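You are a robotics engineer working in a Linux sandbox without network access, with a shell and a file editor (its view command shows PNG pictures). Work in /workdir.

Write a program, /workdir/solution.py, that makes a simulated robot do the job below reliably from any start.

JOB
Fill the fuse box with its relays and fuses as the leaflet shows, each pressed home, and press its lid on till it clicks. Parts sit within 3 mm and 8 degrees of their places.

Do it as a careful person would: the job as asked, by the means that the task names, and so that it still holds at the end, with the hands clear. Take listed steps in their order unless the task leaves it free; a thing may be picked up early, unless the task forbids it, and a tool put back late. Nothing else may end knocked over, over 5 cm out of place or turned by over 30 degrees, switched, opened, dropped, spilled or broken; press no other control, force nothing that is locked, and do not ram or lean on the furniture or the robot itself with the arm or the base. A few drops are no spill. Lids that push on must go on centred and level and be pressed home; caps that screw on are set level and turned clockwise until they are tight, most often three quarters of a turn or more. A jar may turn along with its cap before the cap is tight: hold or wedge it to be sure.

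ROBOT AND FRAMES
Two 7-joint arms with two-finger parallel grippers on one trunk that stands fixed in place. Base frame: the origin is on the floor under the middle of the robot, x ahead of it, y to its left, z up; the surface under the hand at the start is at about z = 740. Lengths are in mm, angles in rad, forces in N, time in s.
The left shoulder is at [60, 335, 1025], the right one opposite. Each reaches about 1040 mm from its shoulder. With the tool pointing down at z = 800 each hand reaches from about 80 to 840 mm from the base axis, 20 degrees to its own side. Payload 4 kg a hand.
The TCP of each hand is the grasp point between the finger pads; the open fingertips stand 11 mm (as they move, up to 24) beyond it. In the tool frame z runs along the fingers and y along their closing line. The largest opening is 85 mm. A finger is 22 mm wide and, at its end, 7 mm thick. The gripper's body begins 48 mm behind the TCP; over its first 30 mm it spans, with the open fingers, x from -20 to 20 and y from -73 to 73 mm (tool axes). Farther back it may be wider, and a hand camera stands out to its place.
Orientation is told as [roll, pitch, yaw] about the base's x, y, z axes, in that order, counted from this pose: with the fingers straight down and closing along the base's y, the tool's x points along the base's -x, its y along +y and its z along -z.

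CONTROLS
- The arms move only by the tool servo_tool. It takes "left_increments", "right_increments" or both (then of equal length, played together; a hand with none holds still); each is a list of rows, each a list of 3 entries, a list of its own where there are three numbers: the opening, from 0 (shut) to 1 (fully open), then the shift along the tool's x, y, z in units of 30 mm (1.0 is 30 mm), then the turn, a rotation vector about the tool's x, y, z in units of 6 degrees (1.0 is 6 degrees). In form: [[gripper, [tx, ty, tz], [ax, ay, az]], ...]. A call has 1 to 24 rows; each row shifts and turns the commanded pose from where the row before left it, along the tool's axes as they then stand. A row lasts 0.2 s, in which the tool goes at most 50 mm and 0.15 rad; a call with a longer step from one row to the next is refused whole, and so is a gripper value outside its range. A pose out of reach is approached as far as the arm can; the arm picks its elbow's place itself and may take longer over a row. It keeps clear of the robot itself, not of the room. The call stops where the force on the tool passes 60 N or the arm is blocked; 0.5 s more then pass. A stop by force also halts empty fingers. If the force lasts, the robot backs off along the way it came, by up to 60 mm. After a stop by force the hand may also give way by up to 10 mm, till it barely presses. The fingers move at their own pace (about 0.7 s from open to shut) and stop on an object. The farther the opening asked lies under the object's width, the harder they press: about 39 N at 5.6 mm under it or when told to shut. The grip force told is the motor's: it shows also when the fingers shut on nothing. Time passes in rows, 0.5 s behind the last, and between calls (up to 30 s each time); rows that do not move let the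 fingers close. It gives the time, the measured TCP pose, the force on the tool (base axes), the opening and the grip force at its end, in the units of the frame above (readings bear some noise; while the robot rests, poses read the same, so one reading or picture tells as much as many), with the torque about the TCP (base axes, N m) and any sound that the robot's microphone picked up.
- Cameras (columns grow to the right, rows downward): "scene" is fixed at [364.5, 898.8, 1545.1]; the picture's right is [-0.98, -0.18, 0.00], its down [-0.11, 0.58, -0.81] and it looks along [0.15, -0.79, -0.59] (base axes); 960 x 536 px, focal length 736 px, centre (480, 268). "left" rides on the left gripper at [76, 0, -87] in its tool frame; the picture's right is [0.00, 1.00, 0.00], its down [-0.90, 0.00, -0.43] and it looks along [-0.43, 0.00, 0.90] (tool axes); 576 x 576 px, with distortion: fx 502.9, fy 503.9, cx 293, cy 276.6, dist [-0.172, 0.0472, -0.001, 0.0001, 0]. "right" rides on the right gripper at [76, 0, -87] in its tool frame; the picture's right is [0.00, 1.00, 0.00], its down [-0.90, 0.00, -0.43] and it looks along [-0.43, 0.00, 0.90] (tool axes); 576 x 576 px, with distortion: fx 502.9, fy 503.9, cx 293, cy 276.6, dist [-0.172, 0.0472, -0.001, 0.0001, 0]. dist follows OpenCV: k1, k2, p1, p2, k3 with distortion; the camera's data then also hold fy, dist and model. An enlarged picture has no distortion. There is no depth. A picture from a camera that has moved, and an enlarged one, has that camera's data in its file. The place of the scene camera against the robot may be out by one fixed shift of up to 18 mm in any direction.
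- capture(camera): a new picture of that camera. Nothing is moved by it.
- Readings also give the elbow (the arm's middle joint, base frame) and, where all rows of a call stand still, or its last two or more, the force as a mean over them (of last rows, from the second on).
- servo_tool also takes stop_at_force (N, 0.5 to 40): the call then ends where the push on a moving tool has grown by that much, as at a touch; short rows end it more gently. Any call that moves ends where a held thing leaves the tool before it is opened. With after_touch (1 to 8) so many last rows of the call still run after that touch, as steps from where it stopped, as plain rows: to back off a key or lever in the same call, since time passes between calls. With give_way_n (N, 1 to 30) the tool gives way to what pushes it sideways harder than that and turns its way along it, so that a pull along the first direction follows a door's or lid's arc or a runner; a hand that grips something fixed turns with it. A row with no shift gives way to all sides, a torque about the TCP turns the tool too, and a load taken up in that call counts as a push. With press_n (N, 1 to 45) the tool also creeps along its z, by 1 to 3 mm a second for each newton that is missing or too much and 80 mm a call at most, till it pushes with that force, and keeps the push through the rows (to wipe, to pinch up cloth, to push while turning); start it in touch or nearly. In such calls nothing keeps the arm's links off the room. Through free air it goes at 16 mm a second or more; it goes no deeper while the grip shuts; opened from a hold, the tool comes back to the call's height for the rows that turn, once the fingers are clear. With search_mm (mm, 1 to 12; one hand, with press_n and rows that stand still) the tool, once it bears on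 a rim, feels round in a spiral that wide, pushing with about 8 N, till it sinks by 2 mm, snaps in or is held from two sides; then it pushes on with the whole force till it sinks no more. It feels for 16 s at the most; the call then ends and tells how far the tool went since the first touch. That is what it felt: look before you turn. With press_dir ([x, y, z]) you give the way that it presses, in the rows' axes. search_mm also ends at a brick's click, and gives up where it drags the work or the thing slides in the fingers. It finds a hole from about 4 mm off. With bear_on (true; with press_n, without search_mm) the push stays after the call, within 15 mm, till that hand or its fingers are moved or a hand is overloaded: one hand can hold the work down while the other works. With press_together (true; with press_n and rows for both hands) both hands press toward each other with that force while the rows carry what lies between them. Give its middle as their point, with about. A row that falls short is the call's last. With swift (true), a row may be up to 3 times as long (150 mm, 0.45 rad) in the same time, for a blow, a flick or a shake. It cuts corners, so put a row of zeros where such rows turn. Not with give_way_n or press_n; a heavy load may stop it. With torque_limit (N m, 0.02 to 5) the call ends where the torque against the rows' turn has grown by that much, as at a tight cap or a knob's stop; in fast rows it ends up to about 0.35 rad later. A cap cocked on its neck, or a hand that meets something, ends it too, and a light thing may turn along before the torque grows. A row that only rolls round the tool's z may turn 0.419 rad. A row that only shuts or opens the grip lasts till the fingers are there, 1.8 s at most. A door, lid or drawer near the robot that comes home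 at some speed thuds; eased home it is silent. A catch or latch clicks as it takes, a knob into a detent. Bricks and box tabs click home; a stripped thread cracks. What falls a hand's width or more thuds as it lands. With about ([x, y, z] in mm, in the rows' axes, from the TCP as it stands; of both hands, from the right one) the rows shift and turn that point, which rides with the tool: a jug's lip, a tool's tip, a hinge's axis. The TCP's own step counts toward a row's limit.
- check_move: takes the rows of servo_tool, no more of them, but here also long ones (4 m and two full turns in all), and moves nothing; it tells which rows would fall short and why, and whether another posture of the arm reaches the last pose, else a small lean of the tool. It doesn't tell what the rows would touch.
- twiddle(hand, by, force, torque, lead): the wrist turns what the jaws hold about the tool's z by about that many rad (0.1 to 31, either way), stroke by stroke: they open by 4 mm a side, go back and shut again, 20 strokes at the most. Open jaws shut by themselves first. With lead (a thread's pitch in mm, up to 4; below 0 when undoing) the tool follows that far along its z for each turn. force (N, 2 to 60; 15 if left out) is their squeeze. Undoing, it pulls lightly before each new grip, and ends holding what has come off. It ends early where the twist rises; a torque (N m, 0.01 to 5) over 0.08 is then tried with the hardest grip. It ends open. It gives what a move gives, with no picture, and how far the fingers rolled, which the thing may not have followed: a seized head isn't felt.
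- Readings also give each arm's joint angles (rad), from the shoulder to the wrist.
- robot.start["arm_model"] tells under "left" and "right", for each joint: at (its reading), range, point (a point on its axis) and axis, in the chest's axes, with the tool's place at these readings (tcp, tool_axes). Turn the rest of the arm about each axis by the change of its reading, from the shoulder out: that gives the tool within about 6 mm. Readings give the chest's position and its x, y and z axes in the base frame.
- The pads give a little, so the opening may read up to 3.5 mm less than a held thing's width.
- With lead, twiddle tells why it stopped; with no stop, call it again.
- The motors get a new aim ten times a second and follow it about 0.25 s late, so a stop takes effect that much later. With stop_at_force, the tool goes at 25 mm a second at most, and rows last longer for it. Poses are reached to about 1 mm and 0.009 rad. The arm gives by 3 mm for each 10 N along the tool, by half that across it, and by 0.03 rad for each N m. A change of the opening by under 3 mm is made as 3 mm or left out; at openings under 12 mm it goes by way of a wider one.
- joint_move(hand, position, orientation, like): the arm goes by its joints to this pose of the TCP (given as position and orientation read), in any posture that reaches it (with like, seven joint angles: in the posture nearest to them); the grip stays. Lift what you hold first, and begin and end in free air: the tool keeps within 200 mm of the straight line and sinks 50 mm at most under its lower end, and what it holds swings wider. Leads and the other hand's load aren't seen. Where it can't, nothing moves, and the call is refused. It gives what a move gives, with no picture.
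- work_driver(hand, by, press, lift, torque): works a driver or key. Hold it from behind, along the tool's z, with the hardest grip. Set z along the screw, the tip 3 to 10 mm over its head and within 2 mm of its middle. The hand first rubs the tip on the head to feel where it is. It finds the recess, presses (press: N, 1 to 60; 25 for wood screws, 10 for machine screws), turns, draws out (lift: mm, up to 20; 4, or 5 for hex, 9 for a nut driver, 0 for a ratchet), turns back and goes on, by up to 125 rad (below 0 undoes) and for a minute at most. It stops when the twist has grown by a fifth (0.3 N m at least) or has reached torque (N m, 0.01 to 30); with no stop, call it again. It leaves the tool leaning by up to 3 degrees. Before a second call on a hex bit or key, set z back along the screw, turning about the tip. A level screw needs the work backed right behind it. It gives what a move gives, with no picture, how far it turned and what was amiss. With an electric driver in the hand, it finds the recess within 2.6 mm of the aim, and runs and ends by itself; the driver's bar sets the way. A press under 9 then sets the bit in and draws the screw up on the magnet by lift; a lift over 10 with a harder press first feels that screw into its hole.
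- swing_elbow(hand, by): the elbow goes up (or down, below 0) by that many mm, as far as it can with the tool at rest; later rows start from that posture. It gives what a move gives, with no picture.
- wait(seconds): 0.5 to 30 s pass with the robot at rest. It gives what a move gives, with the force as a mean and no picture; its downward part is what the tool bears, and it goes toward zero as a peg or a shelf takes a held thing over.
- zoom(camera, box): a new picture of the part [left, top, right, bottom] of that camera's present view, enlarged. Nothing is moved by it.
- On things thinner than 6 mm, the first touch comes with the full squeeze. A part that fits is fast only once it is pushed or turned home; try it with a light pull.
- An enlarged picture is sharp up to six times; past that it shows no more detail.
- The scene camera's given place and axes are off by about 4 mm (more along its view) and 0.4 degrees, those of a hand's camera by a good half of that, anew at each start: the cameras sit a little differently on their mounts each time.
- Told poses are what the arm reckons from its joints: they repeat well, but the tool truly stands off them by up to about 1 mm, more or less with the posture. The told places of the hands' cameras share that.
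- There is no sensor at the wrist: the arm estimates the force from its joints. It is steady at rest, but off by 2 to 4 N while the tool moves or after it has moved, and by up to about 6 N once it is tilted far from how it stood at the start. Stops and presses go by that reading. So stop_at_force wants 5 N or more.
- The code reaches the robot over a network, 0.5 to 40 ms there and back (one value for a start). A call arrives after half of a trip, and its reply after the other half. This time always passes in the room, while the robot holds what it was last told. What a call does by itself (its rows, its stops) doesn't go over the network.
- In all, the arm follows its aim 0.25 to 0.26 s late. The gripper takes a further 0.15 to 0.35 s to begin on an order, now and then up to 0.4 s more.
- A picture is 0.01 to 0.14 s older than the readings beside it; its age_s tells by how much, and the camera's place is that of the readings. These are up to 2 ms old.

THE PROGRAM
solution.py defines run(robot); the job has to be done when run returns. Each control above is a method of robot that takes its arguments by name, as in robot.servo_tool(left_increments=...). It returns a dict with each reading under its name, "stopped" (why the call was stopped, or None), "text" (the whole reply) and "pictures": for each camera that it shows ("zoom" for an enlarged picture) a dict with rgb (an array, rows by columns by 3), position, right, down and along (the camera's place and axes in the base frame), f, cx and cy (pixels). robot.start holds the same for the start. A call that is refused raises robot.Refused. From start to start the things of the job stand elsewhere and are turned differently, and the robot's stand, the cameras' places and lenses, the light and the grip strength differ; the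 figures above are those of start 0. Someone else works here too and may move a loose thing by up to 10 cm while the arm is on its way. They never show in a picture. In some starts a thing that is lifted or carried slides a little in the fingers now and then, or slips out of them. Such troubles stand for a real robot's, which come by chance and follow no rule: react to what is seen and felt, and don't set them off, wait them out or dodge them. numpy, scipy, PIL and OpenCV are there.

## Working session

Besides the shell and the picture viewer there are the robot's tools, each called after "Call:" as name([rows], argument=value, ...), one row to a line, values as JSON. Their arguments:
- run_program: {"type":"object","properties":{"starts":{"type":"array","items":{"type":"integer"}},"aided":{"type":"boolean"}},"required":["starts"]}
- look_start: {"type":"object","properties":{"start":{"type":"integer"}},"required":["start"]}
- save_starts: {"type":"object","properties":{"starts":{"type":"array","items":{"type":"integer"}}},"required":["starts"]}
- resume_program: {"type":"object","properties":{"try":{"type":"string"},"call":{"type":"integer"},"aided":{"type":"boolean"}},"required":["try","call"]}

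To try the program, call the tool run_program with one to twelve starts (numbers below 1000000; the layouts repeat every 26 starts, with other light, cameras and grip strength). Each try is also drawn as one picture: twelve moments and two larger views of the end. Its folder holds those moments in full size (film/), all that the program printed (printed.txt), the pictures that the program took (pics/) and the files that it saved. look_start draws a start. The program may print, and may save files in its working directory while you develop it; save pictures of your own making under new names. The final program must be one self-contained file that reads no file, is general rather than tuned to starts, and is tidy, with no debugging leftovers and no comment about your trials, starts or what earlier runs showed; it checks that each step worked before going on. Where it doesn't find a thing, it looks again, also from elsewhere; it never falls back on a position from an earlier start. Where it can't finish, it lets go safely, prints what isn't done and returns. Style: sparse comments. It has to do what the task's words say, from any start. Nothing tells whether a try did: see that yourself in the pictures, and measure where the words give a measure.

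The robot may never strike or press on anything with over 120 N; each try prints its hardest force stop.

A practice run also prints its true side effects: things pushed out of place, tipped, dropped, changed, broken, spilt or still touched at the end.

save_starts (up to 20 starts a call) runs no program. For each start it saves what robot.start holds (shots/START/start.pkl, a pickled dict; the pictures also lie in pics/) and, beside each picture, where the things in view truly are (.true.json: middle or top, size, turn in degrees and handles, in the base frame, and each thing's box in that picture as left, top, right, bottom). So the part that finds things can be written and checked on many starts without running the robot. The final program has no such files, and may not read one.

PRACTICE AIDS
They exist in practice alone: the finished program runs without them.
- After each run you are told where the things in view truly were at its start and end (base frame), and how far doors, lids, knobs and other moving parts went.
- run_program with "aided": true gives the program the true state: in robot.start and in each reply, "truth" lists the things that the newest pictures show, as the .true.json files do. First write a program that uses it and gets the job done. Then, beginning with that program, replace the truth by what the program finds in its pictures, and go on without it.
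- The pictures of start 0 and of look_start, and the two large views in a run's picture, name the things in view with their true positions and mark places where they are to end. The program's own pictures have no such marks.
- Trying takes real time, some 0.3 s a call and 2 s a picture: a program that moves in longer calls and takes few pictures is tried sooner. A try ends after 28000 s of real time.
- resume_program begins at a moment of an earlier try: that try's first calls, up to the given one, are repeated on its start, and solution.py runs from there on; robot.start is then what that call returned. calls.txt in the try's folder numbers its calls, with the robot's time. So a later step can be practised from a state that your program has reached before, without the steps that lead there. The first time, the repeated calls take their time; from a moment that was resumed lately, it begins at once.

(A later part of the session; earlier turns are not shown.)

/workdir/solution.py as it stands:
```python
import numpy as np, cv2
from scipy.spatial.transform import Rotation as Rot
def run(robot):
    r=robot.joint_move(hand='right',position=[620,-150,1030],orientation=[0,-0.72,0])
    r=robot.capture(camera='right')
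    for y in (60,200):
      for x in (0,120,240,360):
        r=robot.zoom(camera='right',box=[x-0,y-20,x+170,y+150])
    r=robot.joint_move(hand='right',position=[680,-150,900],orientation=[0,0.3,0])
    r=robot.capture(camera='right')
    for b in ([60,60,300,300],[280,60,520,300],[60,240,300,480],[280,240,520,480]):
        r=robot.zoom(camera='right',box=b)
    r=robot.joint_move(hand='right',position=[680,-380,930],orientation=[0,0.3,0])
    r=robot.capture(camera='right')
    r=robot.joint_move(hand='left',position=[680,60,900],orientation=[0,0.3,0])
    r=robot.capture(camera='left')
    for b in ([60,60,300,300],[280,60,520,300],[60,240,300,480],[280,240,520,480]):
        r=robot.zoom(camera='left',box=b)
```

View /workdir/view/leaf.png

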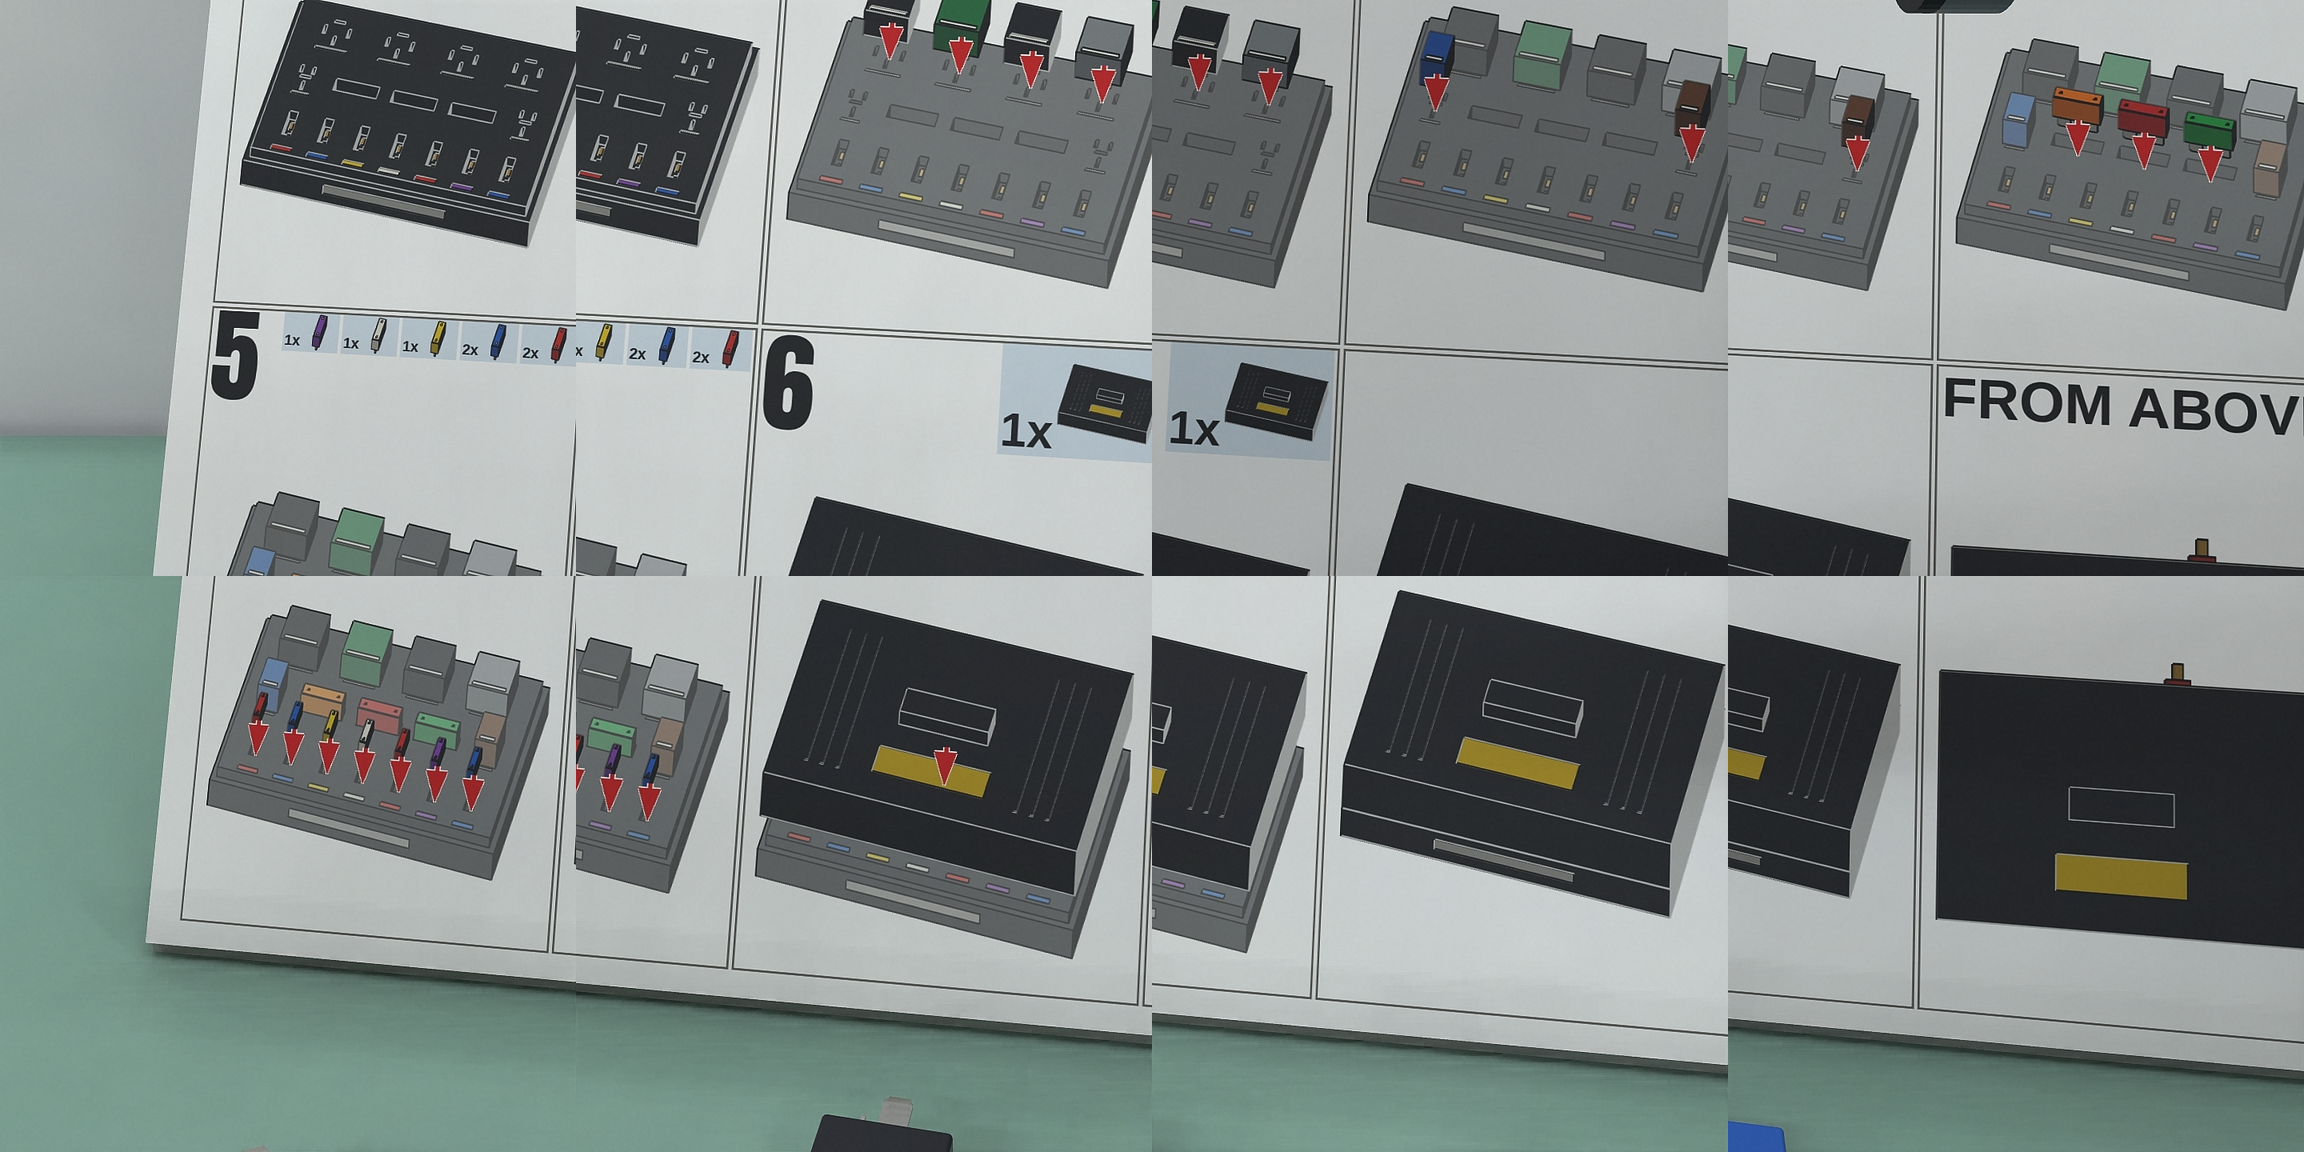

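```bash
mkdir -p /workdir/dev && cd /workdir && cat > dev/base0.py <<'E'
import numpy as np, cv2, pickle, time
from scipy.spatial.transform import Rotation as Rot
R0=np.diag([-1.,1,-1])
def rpy(r,p,y): return Rot.from_euler('xyz',[r,p,y]).as_matrix()@R0
def torpy(R): return Rot.from_matrix(R@R0).as_euler('xyz')
class B:
    def __init__(s,robot):
        s.r=robot; s.last=robot.start; s.g={h:min(1,robot.start[h+'_width']/85) for h in('left','right')}; s.log=[]
    def pose(s,h): return np.array(s.last[h+'_position']), rpy(*s.last[h+'_orientation'])
    def rows(s,h,p,R,g=None,step=40,ang=0.13):
        p0,Ra=s.pose(h); g=s.g[h] if g is None else g; s.g[h]=g
        rv=Rot.from_matrix(Ra.T@R).as_rotvec()
        n=int(max(1,np.ceil(np.linalg.norm(p-p0)/step),np.ceil(np.linalg.norm(rv)/ang)))
        out=[]
        for i in range(n):
            Ri=Ra@Rot.from_rotvec(rv*i/n).as_matrix()
            out.append([float(g),(Ri.T@(p-p0)/n/30).tolist(),(rv/n/np.radians(6)).tolist()])
        return out
    def servo(s,h,rows,**k):
        for i in range(0,len(rows),24):
            s.last=s.r.servo_tool(**{h+'_increments':rows[i:i+24]},**k)
            if s.last['stopped']: print('STOPPED',s.last['stopped']); break
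        return s.last
    def move(s,h,p,R,g=None,step=40,say=True,**k):
        p=np.array(p,float)
        s.servo(h,s.rows(h,p,R,g,step),**k)
        q,Q=s.pose(h)
        if say: print(h,'t',s.last['time'],'at',q,'err',np.round(q-p,1),np.round(Rot.from_matrix(Q@R.T).as_rotvec(),3),'w',s.last[h+'_width'],'gf',s.last[h+'_grip_force'],'F',s.last[h+'_ft_force'], s.extra())
    def extra(s):
        return {k:v for k,v in s.last.items() if k not in('truth','pictures','text','time','chest position','chest axes') and not k.startswith(('left_','right_')) and 'joints allow' not in k and v is not None}
    def grip(s,h,mm):
        s.g[h]=mm/85; s.servo(h,[[mm/85,[0,0,0],[0,0,0]]]); print(h,'grip',mm,'->',s.last[h+'_width'],s.last[h+'_grip_force'],s.last[h+'_position'],s.last[h+'_ft_force'],s.extra())
    def cap(s,c,tag=''):
        r=s.r.capture(camera=c); s.keep(r,c,c,tag); return r['pictures'][c]
    def zoom(s,c,box,tag=''):
        r=s.r.zoom(camera=c,box=[float(b) for b in box]); s.keep(r,c,'zoom',tag); return r['pictures']['zoom']
    def keep(s,r,c,k,tag):
        s.log.append(dict(tag=tag,cam=c,kind=k,pic=r['pictures'][k],truth=r.get('truth'),**{a:b for a,b in r.items() if a.startswith(('left_','right_'))}))
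        s.last={**s.last,**{a:b for a,b in r.items() if a!='pictures'}}
    def save(s): pickle.dump(s.log,open('log.pkl','wb'))
    def zoom_at(s,c,P,half,tag=''):
        p,R=s.pose(c); q=R.T@(np.array(P,float)-p)-[76,0,-87]
        v=np.array([[0,1,0],[-.9028,0,-.4301],[-.4301,0,.9028]])@q
        x,y=v[:2]/v[2]; r2=x*x+y*y; d=1-.172*r2+.047*r2*r2
        u,w=288+503*x*d,283+503*y*d; hh=503*half/v[2]
        u=np.clip(u,hh,576-hh); w=np.clip(w,hh,576-hh)
        return s.zoom(c,[u-hh,w-hh,u+hh,w+hh],tag)
E
cat > dev/e1.py <<'E'
def run(robot):
    b=B(robot)
    t=time.time()
    b.move('right',[600,-160,880],rpy(0,0.2,0))
    print(b.last['text'])
    b.cap('right')
    for P in ([560,-210,775],[560,-130,775],[620,-120,775],[660,-200,775],[610,-235,775]):
        b.zoom_at('right',P,35)
    b.move('right',[620,-390,930],rpy(0,0.2,0))
    b.cap('right')
    b.move('left',[620,80,880],rpy(0,0.2,0))
    b.cap('left')
    for P in ([604,58,775],[663,78,780],[496,154,752],[506,93,751],[550,80,765]):
        b.zoom_at('left',P,30)
    b.move('left',[700,60,850],rpy(0,-0.2,0))
    b.cap('left')
    for P in ([737,131,754],[711,21,756],[717,-45,762]):
        b.zoom_at('left',P,30)
    print(time.time()-t)
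    b.save()
E
cat dev/base0.py dev/e1.py > solution.py
```

```text
(no output)
```

Call:
run_program(starts=[0], aided=true)

```text
start 0: the program ran to its end; ended at 8 s after 21 calls; force stops 0; side effects: none; picture: runs/006_start0/film.png
truly, at the start (base frame, mm): black cube relay middle [742.0, -131.0, 754.0], turned 63.0 degrees; green cube relay middle [737.0, 131.0, 754.0], turned -18.0 degrees; black cube relay middle [717.0, -45.0, 762.0], turned 9.0 degrees; grey cube relay middle [663.0, 78.0, 772.0], turned -90.0 degrees; blue slim relay middle [738.0, -226.0, 748.0], turned 87.0 degrees; brown slim relay middle [711.0, 21.0, 756.0], turned 9.0 degrees; large orange fuse middle [604.0, 58.0, 765.0], turned -90.0 degrees; large red fuse middle [496.0, 154.0, 752.0], turned 34.0 degrees; large green fuse middle [600.0, 177.0, 749.0], turned 114.0 degrees; small red fuse middle [590.0, -59.0, 751.0], turned -79.0 degrees; small blue fuse middle [506.0, 93.0, 751.0], turned -137.0 degrees; small yellow fuse middle [519.0, -58.0, 751.0], turned -31.0 degrees; small white fuse middle [541.0, 187.0, 743.0], turned 141.0 degrees; small red fuse middle [482.0, -138.0, 743.0], turned -96.0 degrees; small purple fuse middle [450.0, -9.0, 743.0], turned 81.0 degrees; small blue fuse middle [486.0, -112.0, 746.0], turned 140.0 degrees
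truly, at the end (base frame, mm): black cube relay middle [742.0, -131.0, 754.0], turned 63.0 degrees; green cube relay middle [737.0, 131.0, 754.0], turned -18.0 degrees; black cube relay middle [717.0, -45.0, 762.0], turned 9.0 degrees; grey cube relay middle [663.0, 78.0, 772.0], turned -90.0 degrees; brown slim relay middle [711.0, 21.0, 756.0], turned 9.0 degrees; large orange fuse middle [604.0, 58.0, 765.0], turned -90.0 degrees; large red fuse middle [496.0, 154.0, 752.0], turned 34.0 degrees; large green fuse middle [600.0, 177.0, 749.0], turned 114.0 degrees; small blue fuse middle [506.0, 93.0, 751.0], turned -137.0 degrees; small yellow fuse middle [519.0, -58.0, 751.0], turned -31.0 degrees; small white fuse middle [541.0, 187.0, 743.0], turned 141.0 degrees; small red fuse middle [482.0, -138.0, 743.0], turned -96.0 degrees; small purple fuse middle [450.0, -9.0, 743.0], turned 81.0 degrees; small blue fuse middle [486.0, -112.0, 746.0], turned 140.0 degrees; fuse box lid middle [618.0, -437.0, 775.0], turned -95.0 degrees; blue kit board middle [605.0, -190.0, 752.0], turned -90.0 degrees
right t 2.5 at [ 600.3 -160.1  881.3] err [ 0.3 -0.1  1.3] [ 0.005 -0.003 -0.003] w 85.2 gf 0.1 F [-0.1, 0.3, 0.0] {}
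time: 2.5
left_position: [523.1, 146.9, 1015.8]
left_orientation: [0.0, 0.0, 0.0]
left_ft_force: [0.0, 0.8, 2.1]
left_torque: [-0.15, -0.05, -0.06]
left_width: 85.2
left_grip_force: 0.0
left_joint angles: [-0.01, 0.564, -0.674, 1.316, 0.346, 1.381, 2.491]
left_elbow: [280.9, 338.9, 1382.9]
right_position: [600.3, -160.1, 881.3]
right_orientation: [0.005, 0.197, -0.002]
right_ft_force: [-0.1, 0.3, 0.0]
right_torque: [0.05, -0.12, 0.29]
right_width: 85.2
right_grip_force: 0.1
right_joint angles: [-0.105, 1.126, -1.112, 0.993, 0.812, 1.611, 2.395]
right_elbow: [434.0, -377.9, 1211.1]
right joints allow a turn about the tool's z of: [6.109, -0.698]
chest position: [0.1, 0.1, 1024.7]
chest axes: [[1.0, 0.0, 0.0], [0.0, 1.0, 0.0], [0.0, 0.0, 1.0]]
right t 5.1 at [ 620.6 -389.5  930.5] err [0.6 0.5 0.5] [-0.005  0.002  0.001] w 85.2 gf 0.1 F [1.2, -1.0, 0.4] {}
left t 6.7 at [620.5  79.5 879.7] err [ 0.5 -0.5 -0.3] [-0.002 -0.     0.002] w 85.2 gf 0.0 F [-0.9, 1.4, 1.6] {}
left t 8.1 at [699.7  60.  849.9] err [-0.3  0.  -0.1] [-0.     0.002  0.002] w 85.2 gf 0.1 F [-1.0, 0.9, 1.4] {}
26.58449149131775
```

```bash
cd /workdir; cat > dev/sheet.py <<'E'
import sys,cv2,numpy as np,glob
# sheet.py out cols size files...
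out,cols,size=sys.argv[1],int(sys.argv[2]),int(sys.argv[3])
ims=[]
for f in sys.argv[4:]:
    im=cv2.imread(f); s=size/max(im.shape[:2]); im=cv2.resize(im,None,fx=s,fy=s,interpolation=cv2.INTER_AREA)
    o=np.zeros((size,size,3),np.uint8); o[:im.shape[0],:im.shape[1]]=im
    cv2.putText(o,f.split('/')[-1][:-4],(4,16),0,.5,(0,255,255),1); ims.append(o)
while len(ims)%cols: ims.append(ims[0]*0)
cv2.imwrite(out,np.vstack([np.hstack(ims[i:i+cols]) for i in range(0,len(ims),cols)]))
E
d=$(ls -d runs/* | tail -1); ls $d $d/pics | head -70
```

```text
runs/006_start0:
calls.txt
film
film.png
log.pkl
pics
printed.txt
solution.py

runs/006_start0/pics:
000_left.json
000_left.png
000_right.json
000_right.png
000_scene.json
000_scene.png
002_right.json
002_right.png
003_zoom.json
003_zoom.png
004_zoom.json
004_zoom.png
005_zoom.json
005_zoom.png
006_zoom.json
006_zoom.png
007_zoom.json
007_zoom.png
010_right.json
010_right.png
012_left.json
012_left.png
013_zoom.json
013_zoom.png
014_zoom.json
014_zoom.png
015_zoom.json
015_zoom.png
016_zoom.json
016_zoom.png
017_zoom.json
017_zoom.png
019_left.json
019_left.png
020_zoom.json
020_zoom.png
021_zoom.json
021_zoom.png
022_zoom.json
022_zoom.png
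```

```bash
cd /workdir && p=runs/006_start0/pics; python3 dev/sheet.py view/a.png 3 576 $p/00[2-7]*.png; python3 dev/sheet.py view/b.png 3 576 $p/01[2-7]*.png; python3 dev/sheet.py view/c.png 3 576 $p/010*.png $p/019*.png $p/02*.png; python3 -c "
import pickle
L=pickle.load(open('runs/006_start0/log.pkl','rb'))
s={}
for l in L:
    for t in l['truth']:
        if 'relay' not in t['name'] and not t['name'].endswith('fuse'): s[t['name']]=t
for t in s.values(): print(t)
"
```

```text
{'name': 'fuse box lid', 'centre': [618.0, -437.0, 775.0], 'size': [197.0, 137.0, 55.0], 'yaw': -95.0, 'tilt': 0, 'foot_top_z': [748.0, 803.0]}
```

View /workdir/view/a.png

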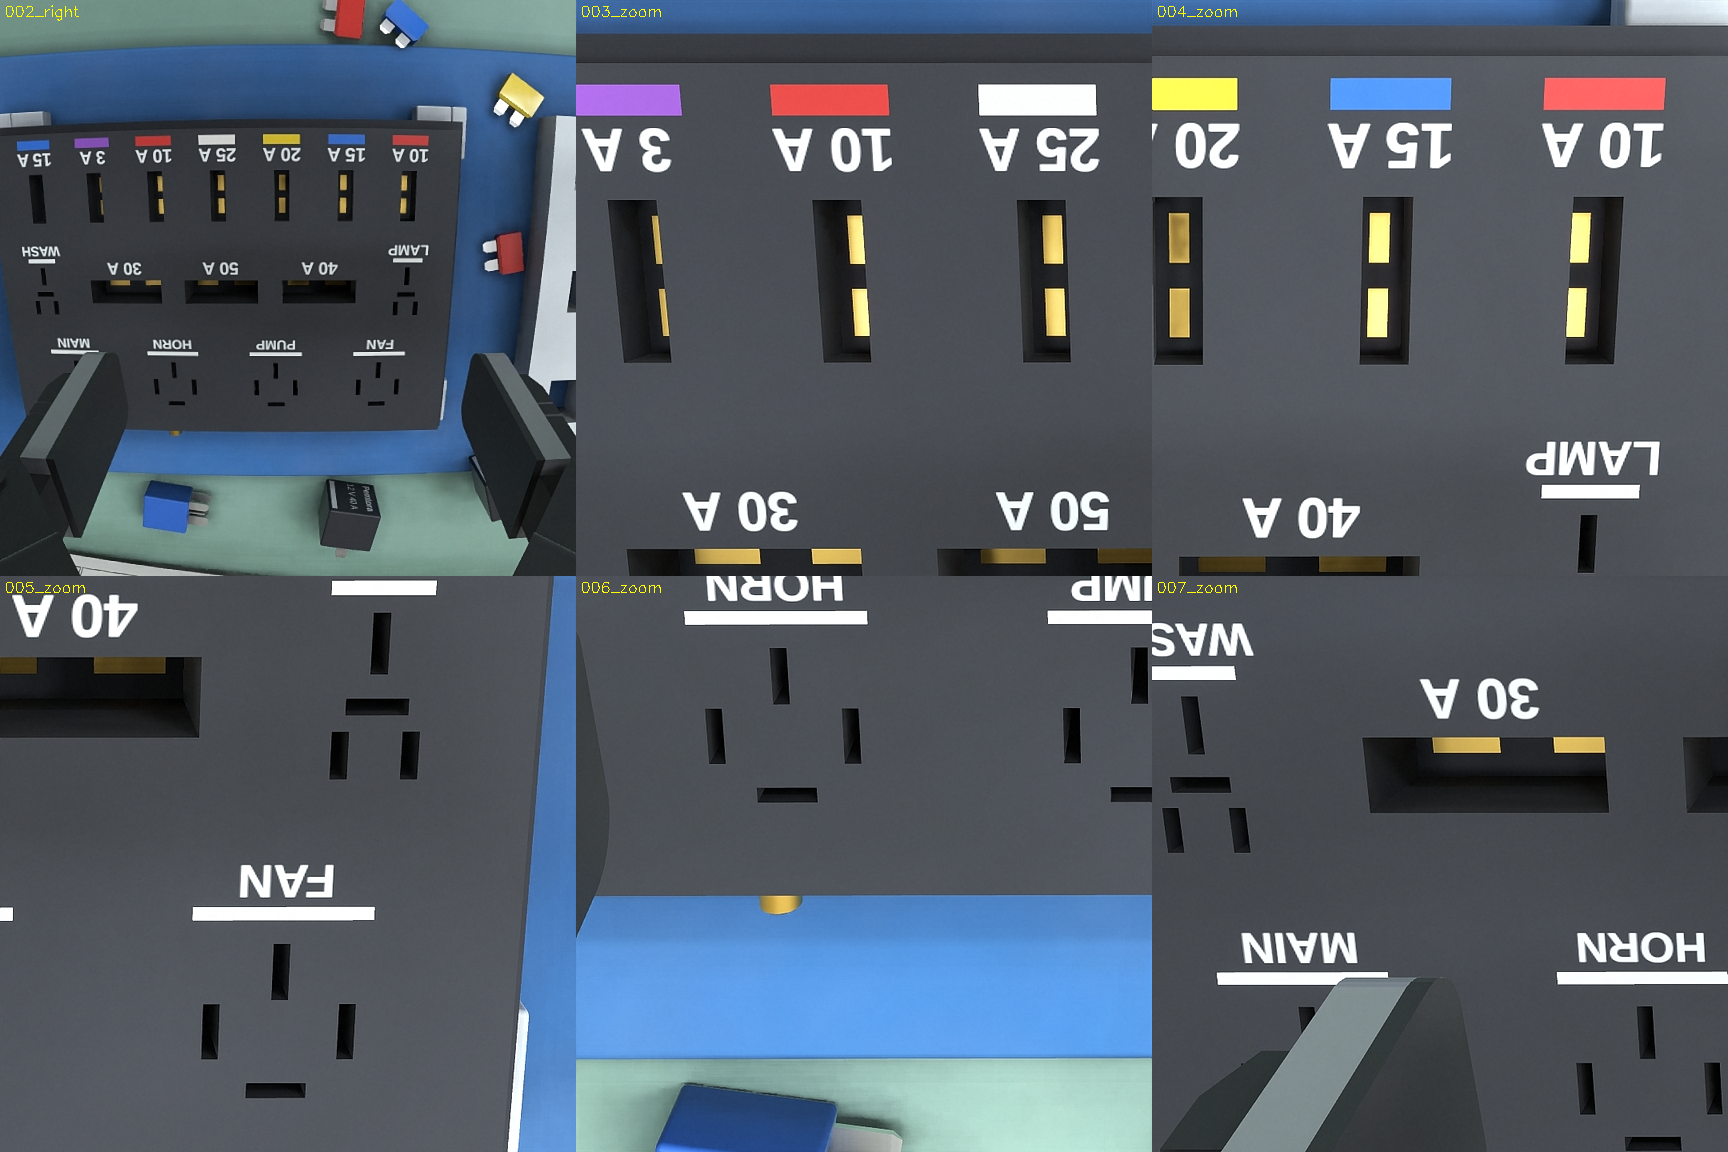

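View /workdir/view/b.png

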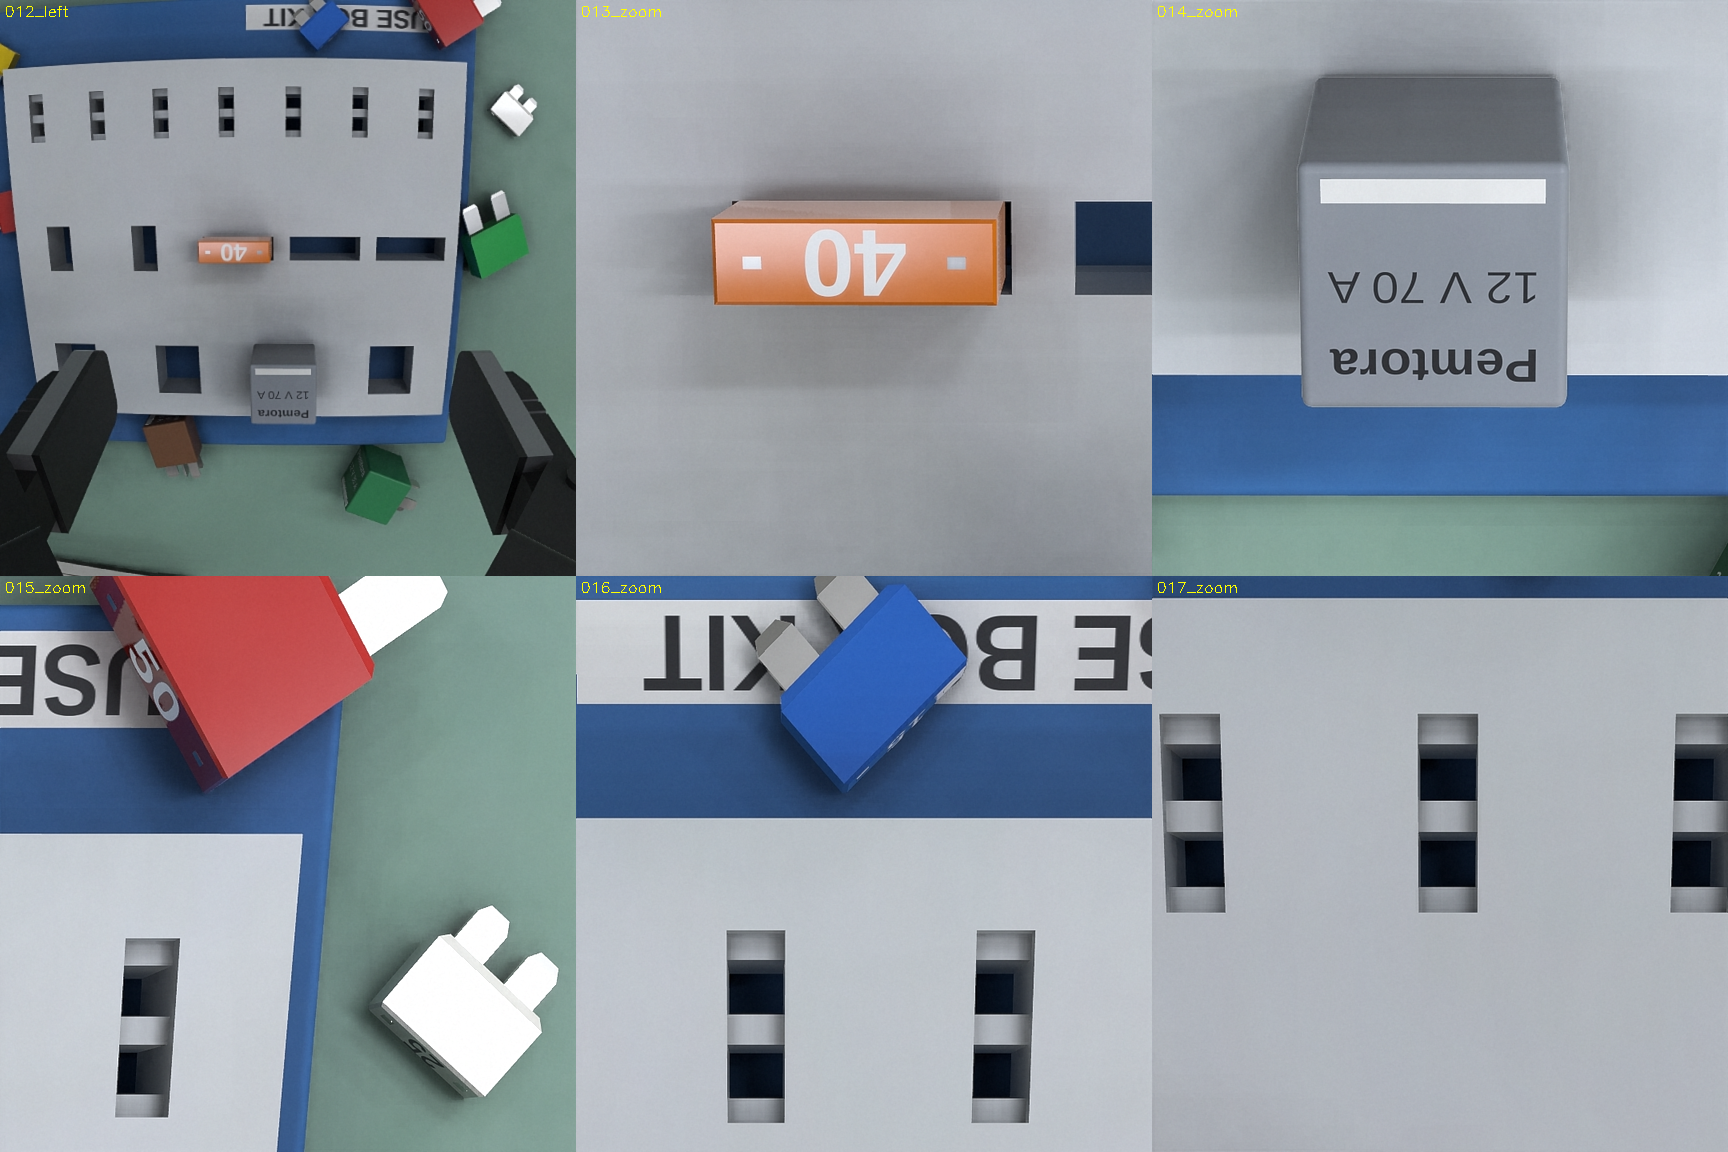

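View /workdir/view/c.png

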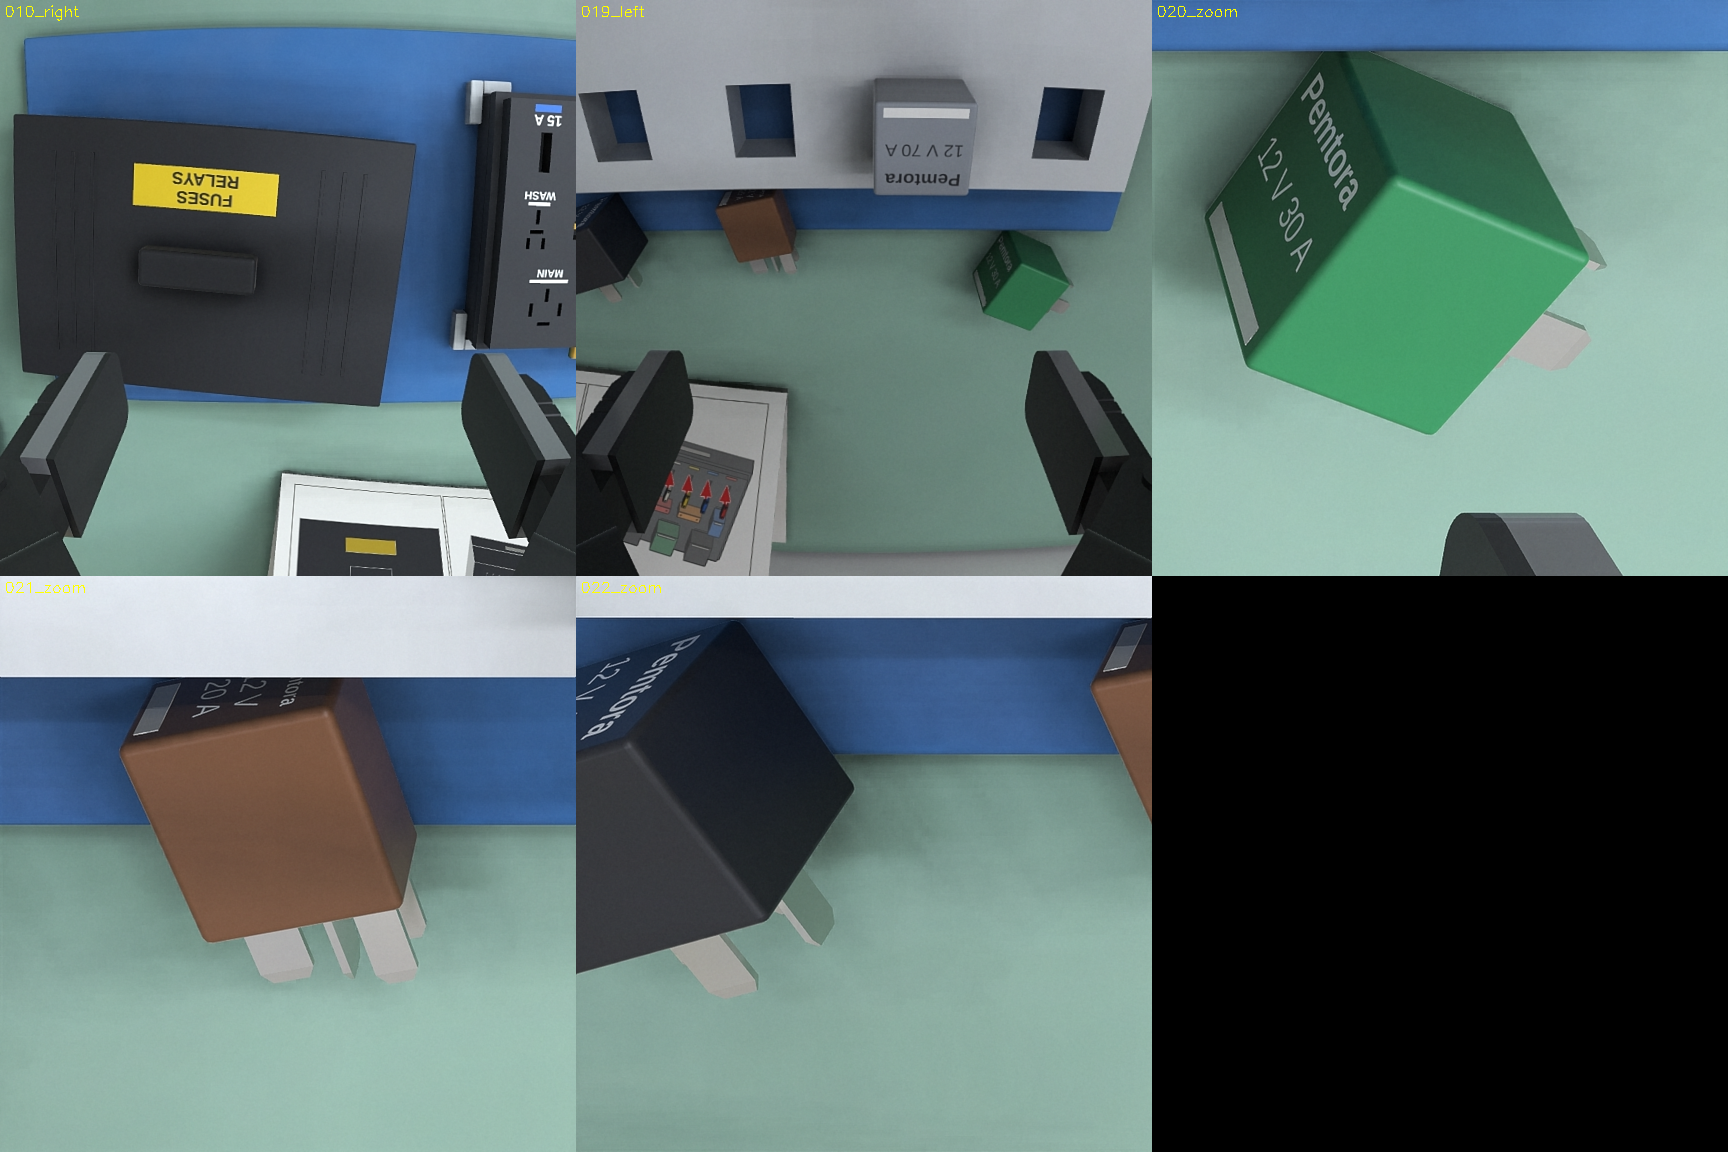

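```bash
cd /workdir && python3 - <<'E'
import pickle,numpy as np,sys,json
sys.path.insert(0,'dev')
from base0 import *
np.set_printoptions(precision=3,suppress=True,linewidth=200)
for s in range(26):
    d=pickle.load(open(f'shots/{s}/start.pkl','rb'))
    o=[]
    for h in('left','right'):
        p=d['pictures'][h]; R=rpy(*d[h+'_orientation'])
        o+=[np.round(R.T@(p['position']-d[h+'_position']),1),R.T@p['along'],p['f'],p['cx'],p['cy'],p.get('dist',[0])[:1],p['rgb'].shape[:2]]
    print(s,*o, d['pictures']['scene']['rgb'].shape)
for s in range(26):
    seen={}
    for c in ['scene','left','right']:
        for t in json.load(open(f'/workdir/shots/{s}/pics/000_{c}.true.json'))['things']:
            if 'relay' not in t['name'] and not t['name'].endswith('fuse'): seen[t['name']]=t
    print(s,[(t['name'],t['centre'],t['yaw'],t.get('tilt')) for t in seen.values()])
E
python3 - <<'E'
import pickle,cv2,numpy as np
for k in range(2):
  ims=[]
  for s in range(13*k,13*k+12):
    d=pickle.load(open(f'/workdir/shots/{s}/start.pkl','rb'))
    for h in('right','left'):
        im=d['pictures'][h]['rgb'][:,:,::-1].copy(); cv2.putText(im,str(s),(10,50),0,1.5,(0,0,255),3)
        ims.append(cv2.resize(im,(330,330),interpolation=cv2.INTER_AREA))
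  cv2.imwrite(f'/workdir/view/hands{k}.png',np.vstack([np.hstack(ims[i*6:i*6+6]) for i in range(4)]))
E
```

```text
0 [ 76.5   0.1 -86.9] [-0.43  -0.001  0.903] 502.9 293.0 276.6 [-0.172] (576, 576) [ 76.    0.1 -86.6] [-0.431  0.     0.902] 502.9 293.0 276.6 [-0.172] (576, 576) (536, 960, 3)
1 [ 75.1   1.5 -87.1] [-0.432 -0.001  0.902] 502.9 293.0 276.6 [-0.172] (576, 576) [ 75.1   0.  -86.6] [-0.431 -0.001  0.902] 502.9 293.0 276.6 [-0.172] (576, 576) (536, 960, 3)
2 [ 76.6   0.6 -86.9] [-0.43  -0.     0.903] 502.9 293.0 276.6 [-0.172] (576, 576) [ 75.1   0.5 -86.5] [-0.429  0.     0.903] 502.9 293.0 276.6 [-0.172] (576, 576) (536, 960, 3)
3 [ 75.8   0.8 -87.3] [-0.43  -0.002  0.903] 502.9 293.0 276.6 [-0.172] (576, 576) [ 75.3  -0.1 -86.3] [-0.431 -0.002  0.902] 502.9 293.0 276.6 [-0.172] (576, 576) (536, 960, 3)
4 [ 75.9  -1.2 -86.9] [-0.428 -0.     0.904] 502.9 293.0 276.6 [-0.172] (576, 576) [ 75.9   0.2 -86.8] [-0.428 -0.     0.904] 502.9 293.0 276.6 [-0.172] (576, 576) (536, 960, 3)
5 [ 74.9  -0.  -86.7] [-0.431  0.001  0.903] 502.9 293.0 276.6 [-0.172] (576, 576) [ 75.4  -0.3 -86.8] [-0.429 -0.     0.903] 502.9 293.0 276.6 [-0.172] (576, 576) (536, 960, 3)
6 [ 75.3   1.2 -86.5] [-0.433 -0.001  0.901] 502.9 293.0 276.6 [-0.172] (576, 576) [ 75.1  -0.3 -86.5] [-0.432 -0.001  0.902] 502.9 293.0 276.6 [-0.172] (576, 576) (536, 960, 3)
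7 [ 74.7  -0.5 -87. ] [-0.429 -0.001  0.903] 502.9 293.0 276.6 [-0.172] (576, 576) [ 75.8  -0.3 -86.7] [-0.43  -0.002  0.903] 502.9 293.0 276.6 [-0.172] (576, 576) (536, 960, 3)
8 [ 74.9  -0.6 -87. ] [-0.431  0.     0.902] 502.9 293.0 276.6 [-0.172] (576, 576) [ 76.1  -0.2 -86.3] [-0.432  0.001  0.902] 502.9 293.0 276.6 [-0.172] (576, 576) (536, 960, 3)
9 [ 76.4  -0.  -87.1] [-0.43  -0.     0.903] 502.9 293.0 276.6 [-0.172] (576, 576) [ 75.6   0.4 -86.7] [-0.429  0.001  0.903] 502.9 293.0 276.6 [-0.172] (576, 576) (536, 960, 3)
10 [ 75.4   1.3 -87.3] [-0.43  -0.     0.903] 502.9 293.0 276.6 [-0.172] (576, 576) [ 75.2   0.1 -86.7] [-0.43   0.001  0.903] 502.9 293.0 276.6 [-0.172] (576, 576) (536, 960, 3)
11 [ 77.    0.1 -87.1] [-0.431  0.001  0.902] 502.9 293.0 276.6 [-0.172] (576, 576) [ 75.3   0.8 -86.7] [-0.432 -0.001  0.902] 502.9 293.0 276.6 [-0.172] (576, 576) (536, 960, 3)
12 [ 76.8  -0.1 -87.2] [-0.43  -0.001  0.903] 502.9 293.0 276.6 [-0.172] (576, 576) [ 75.8   0.1 -86.4] [-0.429  0.     0.903] 502.9 293.0 276.6 [-0.172] (576, 576) (536, 960, 3)
13 [ 74.7  -0.3 -86.7] [-0.43  -0.001  0.903] 502.9 293.0 276.6 [-0.172] (576, 576) [ 75.8  -0.6 -86.5] [-0.43   0.001  0.903] 502.9 293.0 276.6 [-0.172] (576, 576) (536, 960, 3)
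14 [ 74.8  -0.5 -86.9] [-0.431  0.001  0.902] 502.9 293.0 276.6 [-0.172] (576, 576) [ 76.   -0.6 -86.6] [-0.431  0.001  0.902] 502.9 293.0 276.6 [-0.172] (576, 576) (536, 960, 3)
15 [ 75.3  -0.8 -86.9] [-0.431 -0.001  0.902] 502.9 293.0 276.6 [-0.172] (576, 576) [ 76.   -0.3 -86.6] [-0.431  0.     0.902] 502.9 293.0 276.6 [-0.172] (576, 576) (536, 960, 3)
16 [ 75.   -0.7 -86.9] [-0.429 -0.001  0.903] 502.9 293.0 276.6 [-0.172] (576, 576) [ 76.2  -0.1 -86.4] [-0.43  -0.002  0.903] 502.9 293.0 276.6 [-0.172] (576, 576) (536, 960, 3)
17 [ 76.4  -0.4 -86.9] [-0.431  0.     0.903] 502.9 293.0 276.6 [-0.172] (576, 576) [ 76.    0.6 -86.6] [-0.432  0.001  0.902] 502.9 293.0 276.6 [-0.172] (576, 576) (536, 960, 3)
18 [ 76.5  -1.  -87.1] [-0.431  0.     0.902] 502.9 293.0 276.6 [-0.172] (576, 576) [ 76.2   0.5 -86.6] [-0.432  0.     0.902] 502.9 293.0 276.6 [-0.172] (576, 576) (536, 960, 3)
19 [ 75.6   1.2 -87.1] [-0.429  0.001  0.903] 502.9 293.0 276.6 [-0.172] (576, 576) [ 75.   -0.1 -86.5] [-0.428  0.001  0.904] 502.9 293.0 276.6 [-0.172] (576, 576) (536, 960, 3)
20 [ 74.6   0.  -87.1] [-0.432 -0.001  0.902] 502.9 293.0 276.6 [-0.172] (576, 576) [ 75.7  -0.5 -86.8] [-0.431 -0.     0.902] 502.9 293.0 276.6 [-0.172] (576, 576) (536, 960, 3)
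21 [ 76.6   0.8 -87. ] [-0.432  0.001  0.902] 502.9 293.0 276.6 [-0.172] (576, 576) [ 75.5   0.6 -86.7] [-0.432 -0.     0.902] 502.9 293.0 276.6 [-0.172] (576, 576) (536, 960, 3)
22 [ 76.2   0.7 -86.8] [-0.431  0.002  0.902] 502.9 293.0 276.6 [-0.172] (576, 576) [ 75.2   0.4 -86.6] [-0.432  0.001  0.902] 502.9 293.0 276.6 [-0.172] (576, 576) (536, 960, 3)
23 [ 76.6  -0.4 -87. ] [-0.431 -0.     0.903] 502.9 293.0 276.6 [-0.172] (576, 576) [ 75.7   0.4 -86.3] [-0.43  -0.     0.903] 502.9 293.0 276.6 [-0.172] (576, 576) (536, 960, 3)
24 [ 75.2  -0.8 -87. ] [-0.43  -0.001  0.903] 502.9 293.0 276.6 [-0.172] (576, 576) [ 75.7  -0.  -86.5] [-0.43  -0.002  0.903] 502.9 293.0 276.6 [-0.172] (576, 576) (536, 960, 3)
25 [ 76.4  -0.7 -86.9] [-0.431 -0.003  0.902] 502.9 293.0 276.6 [-0.172] (576, 576) [ 76.2   0.5 -86.6] [-0.431 -0.003  0.902] 502.9 293.0 276.6 [-0.172] (576, 576) (536, 960, 3)
0 []
1 []
2 []
3 []
4 []
5 []
6 []
7 []
8 []
9 []
10 []
11 []
12 []
13 []
14 []
15 []
16 []
17 []
18 []
19 []
20 []
21 []
22 []
23 []
24 []
25 []
```

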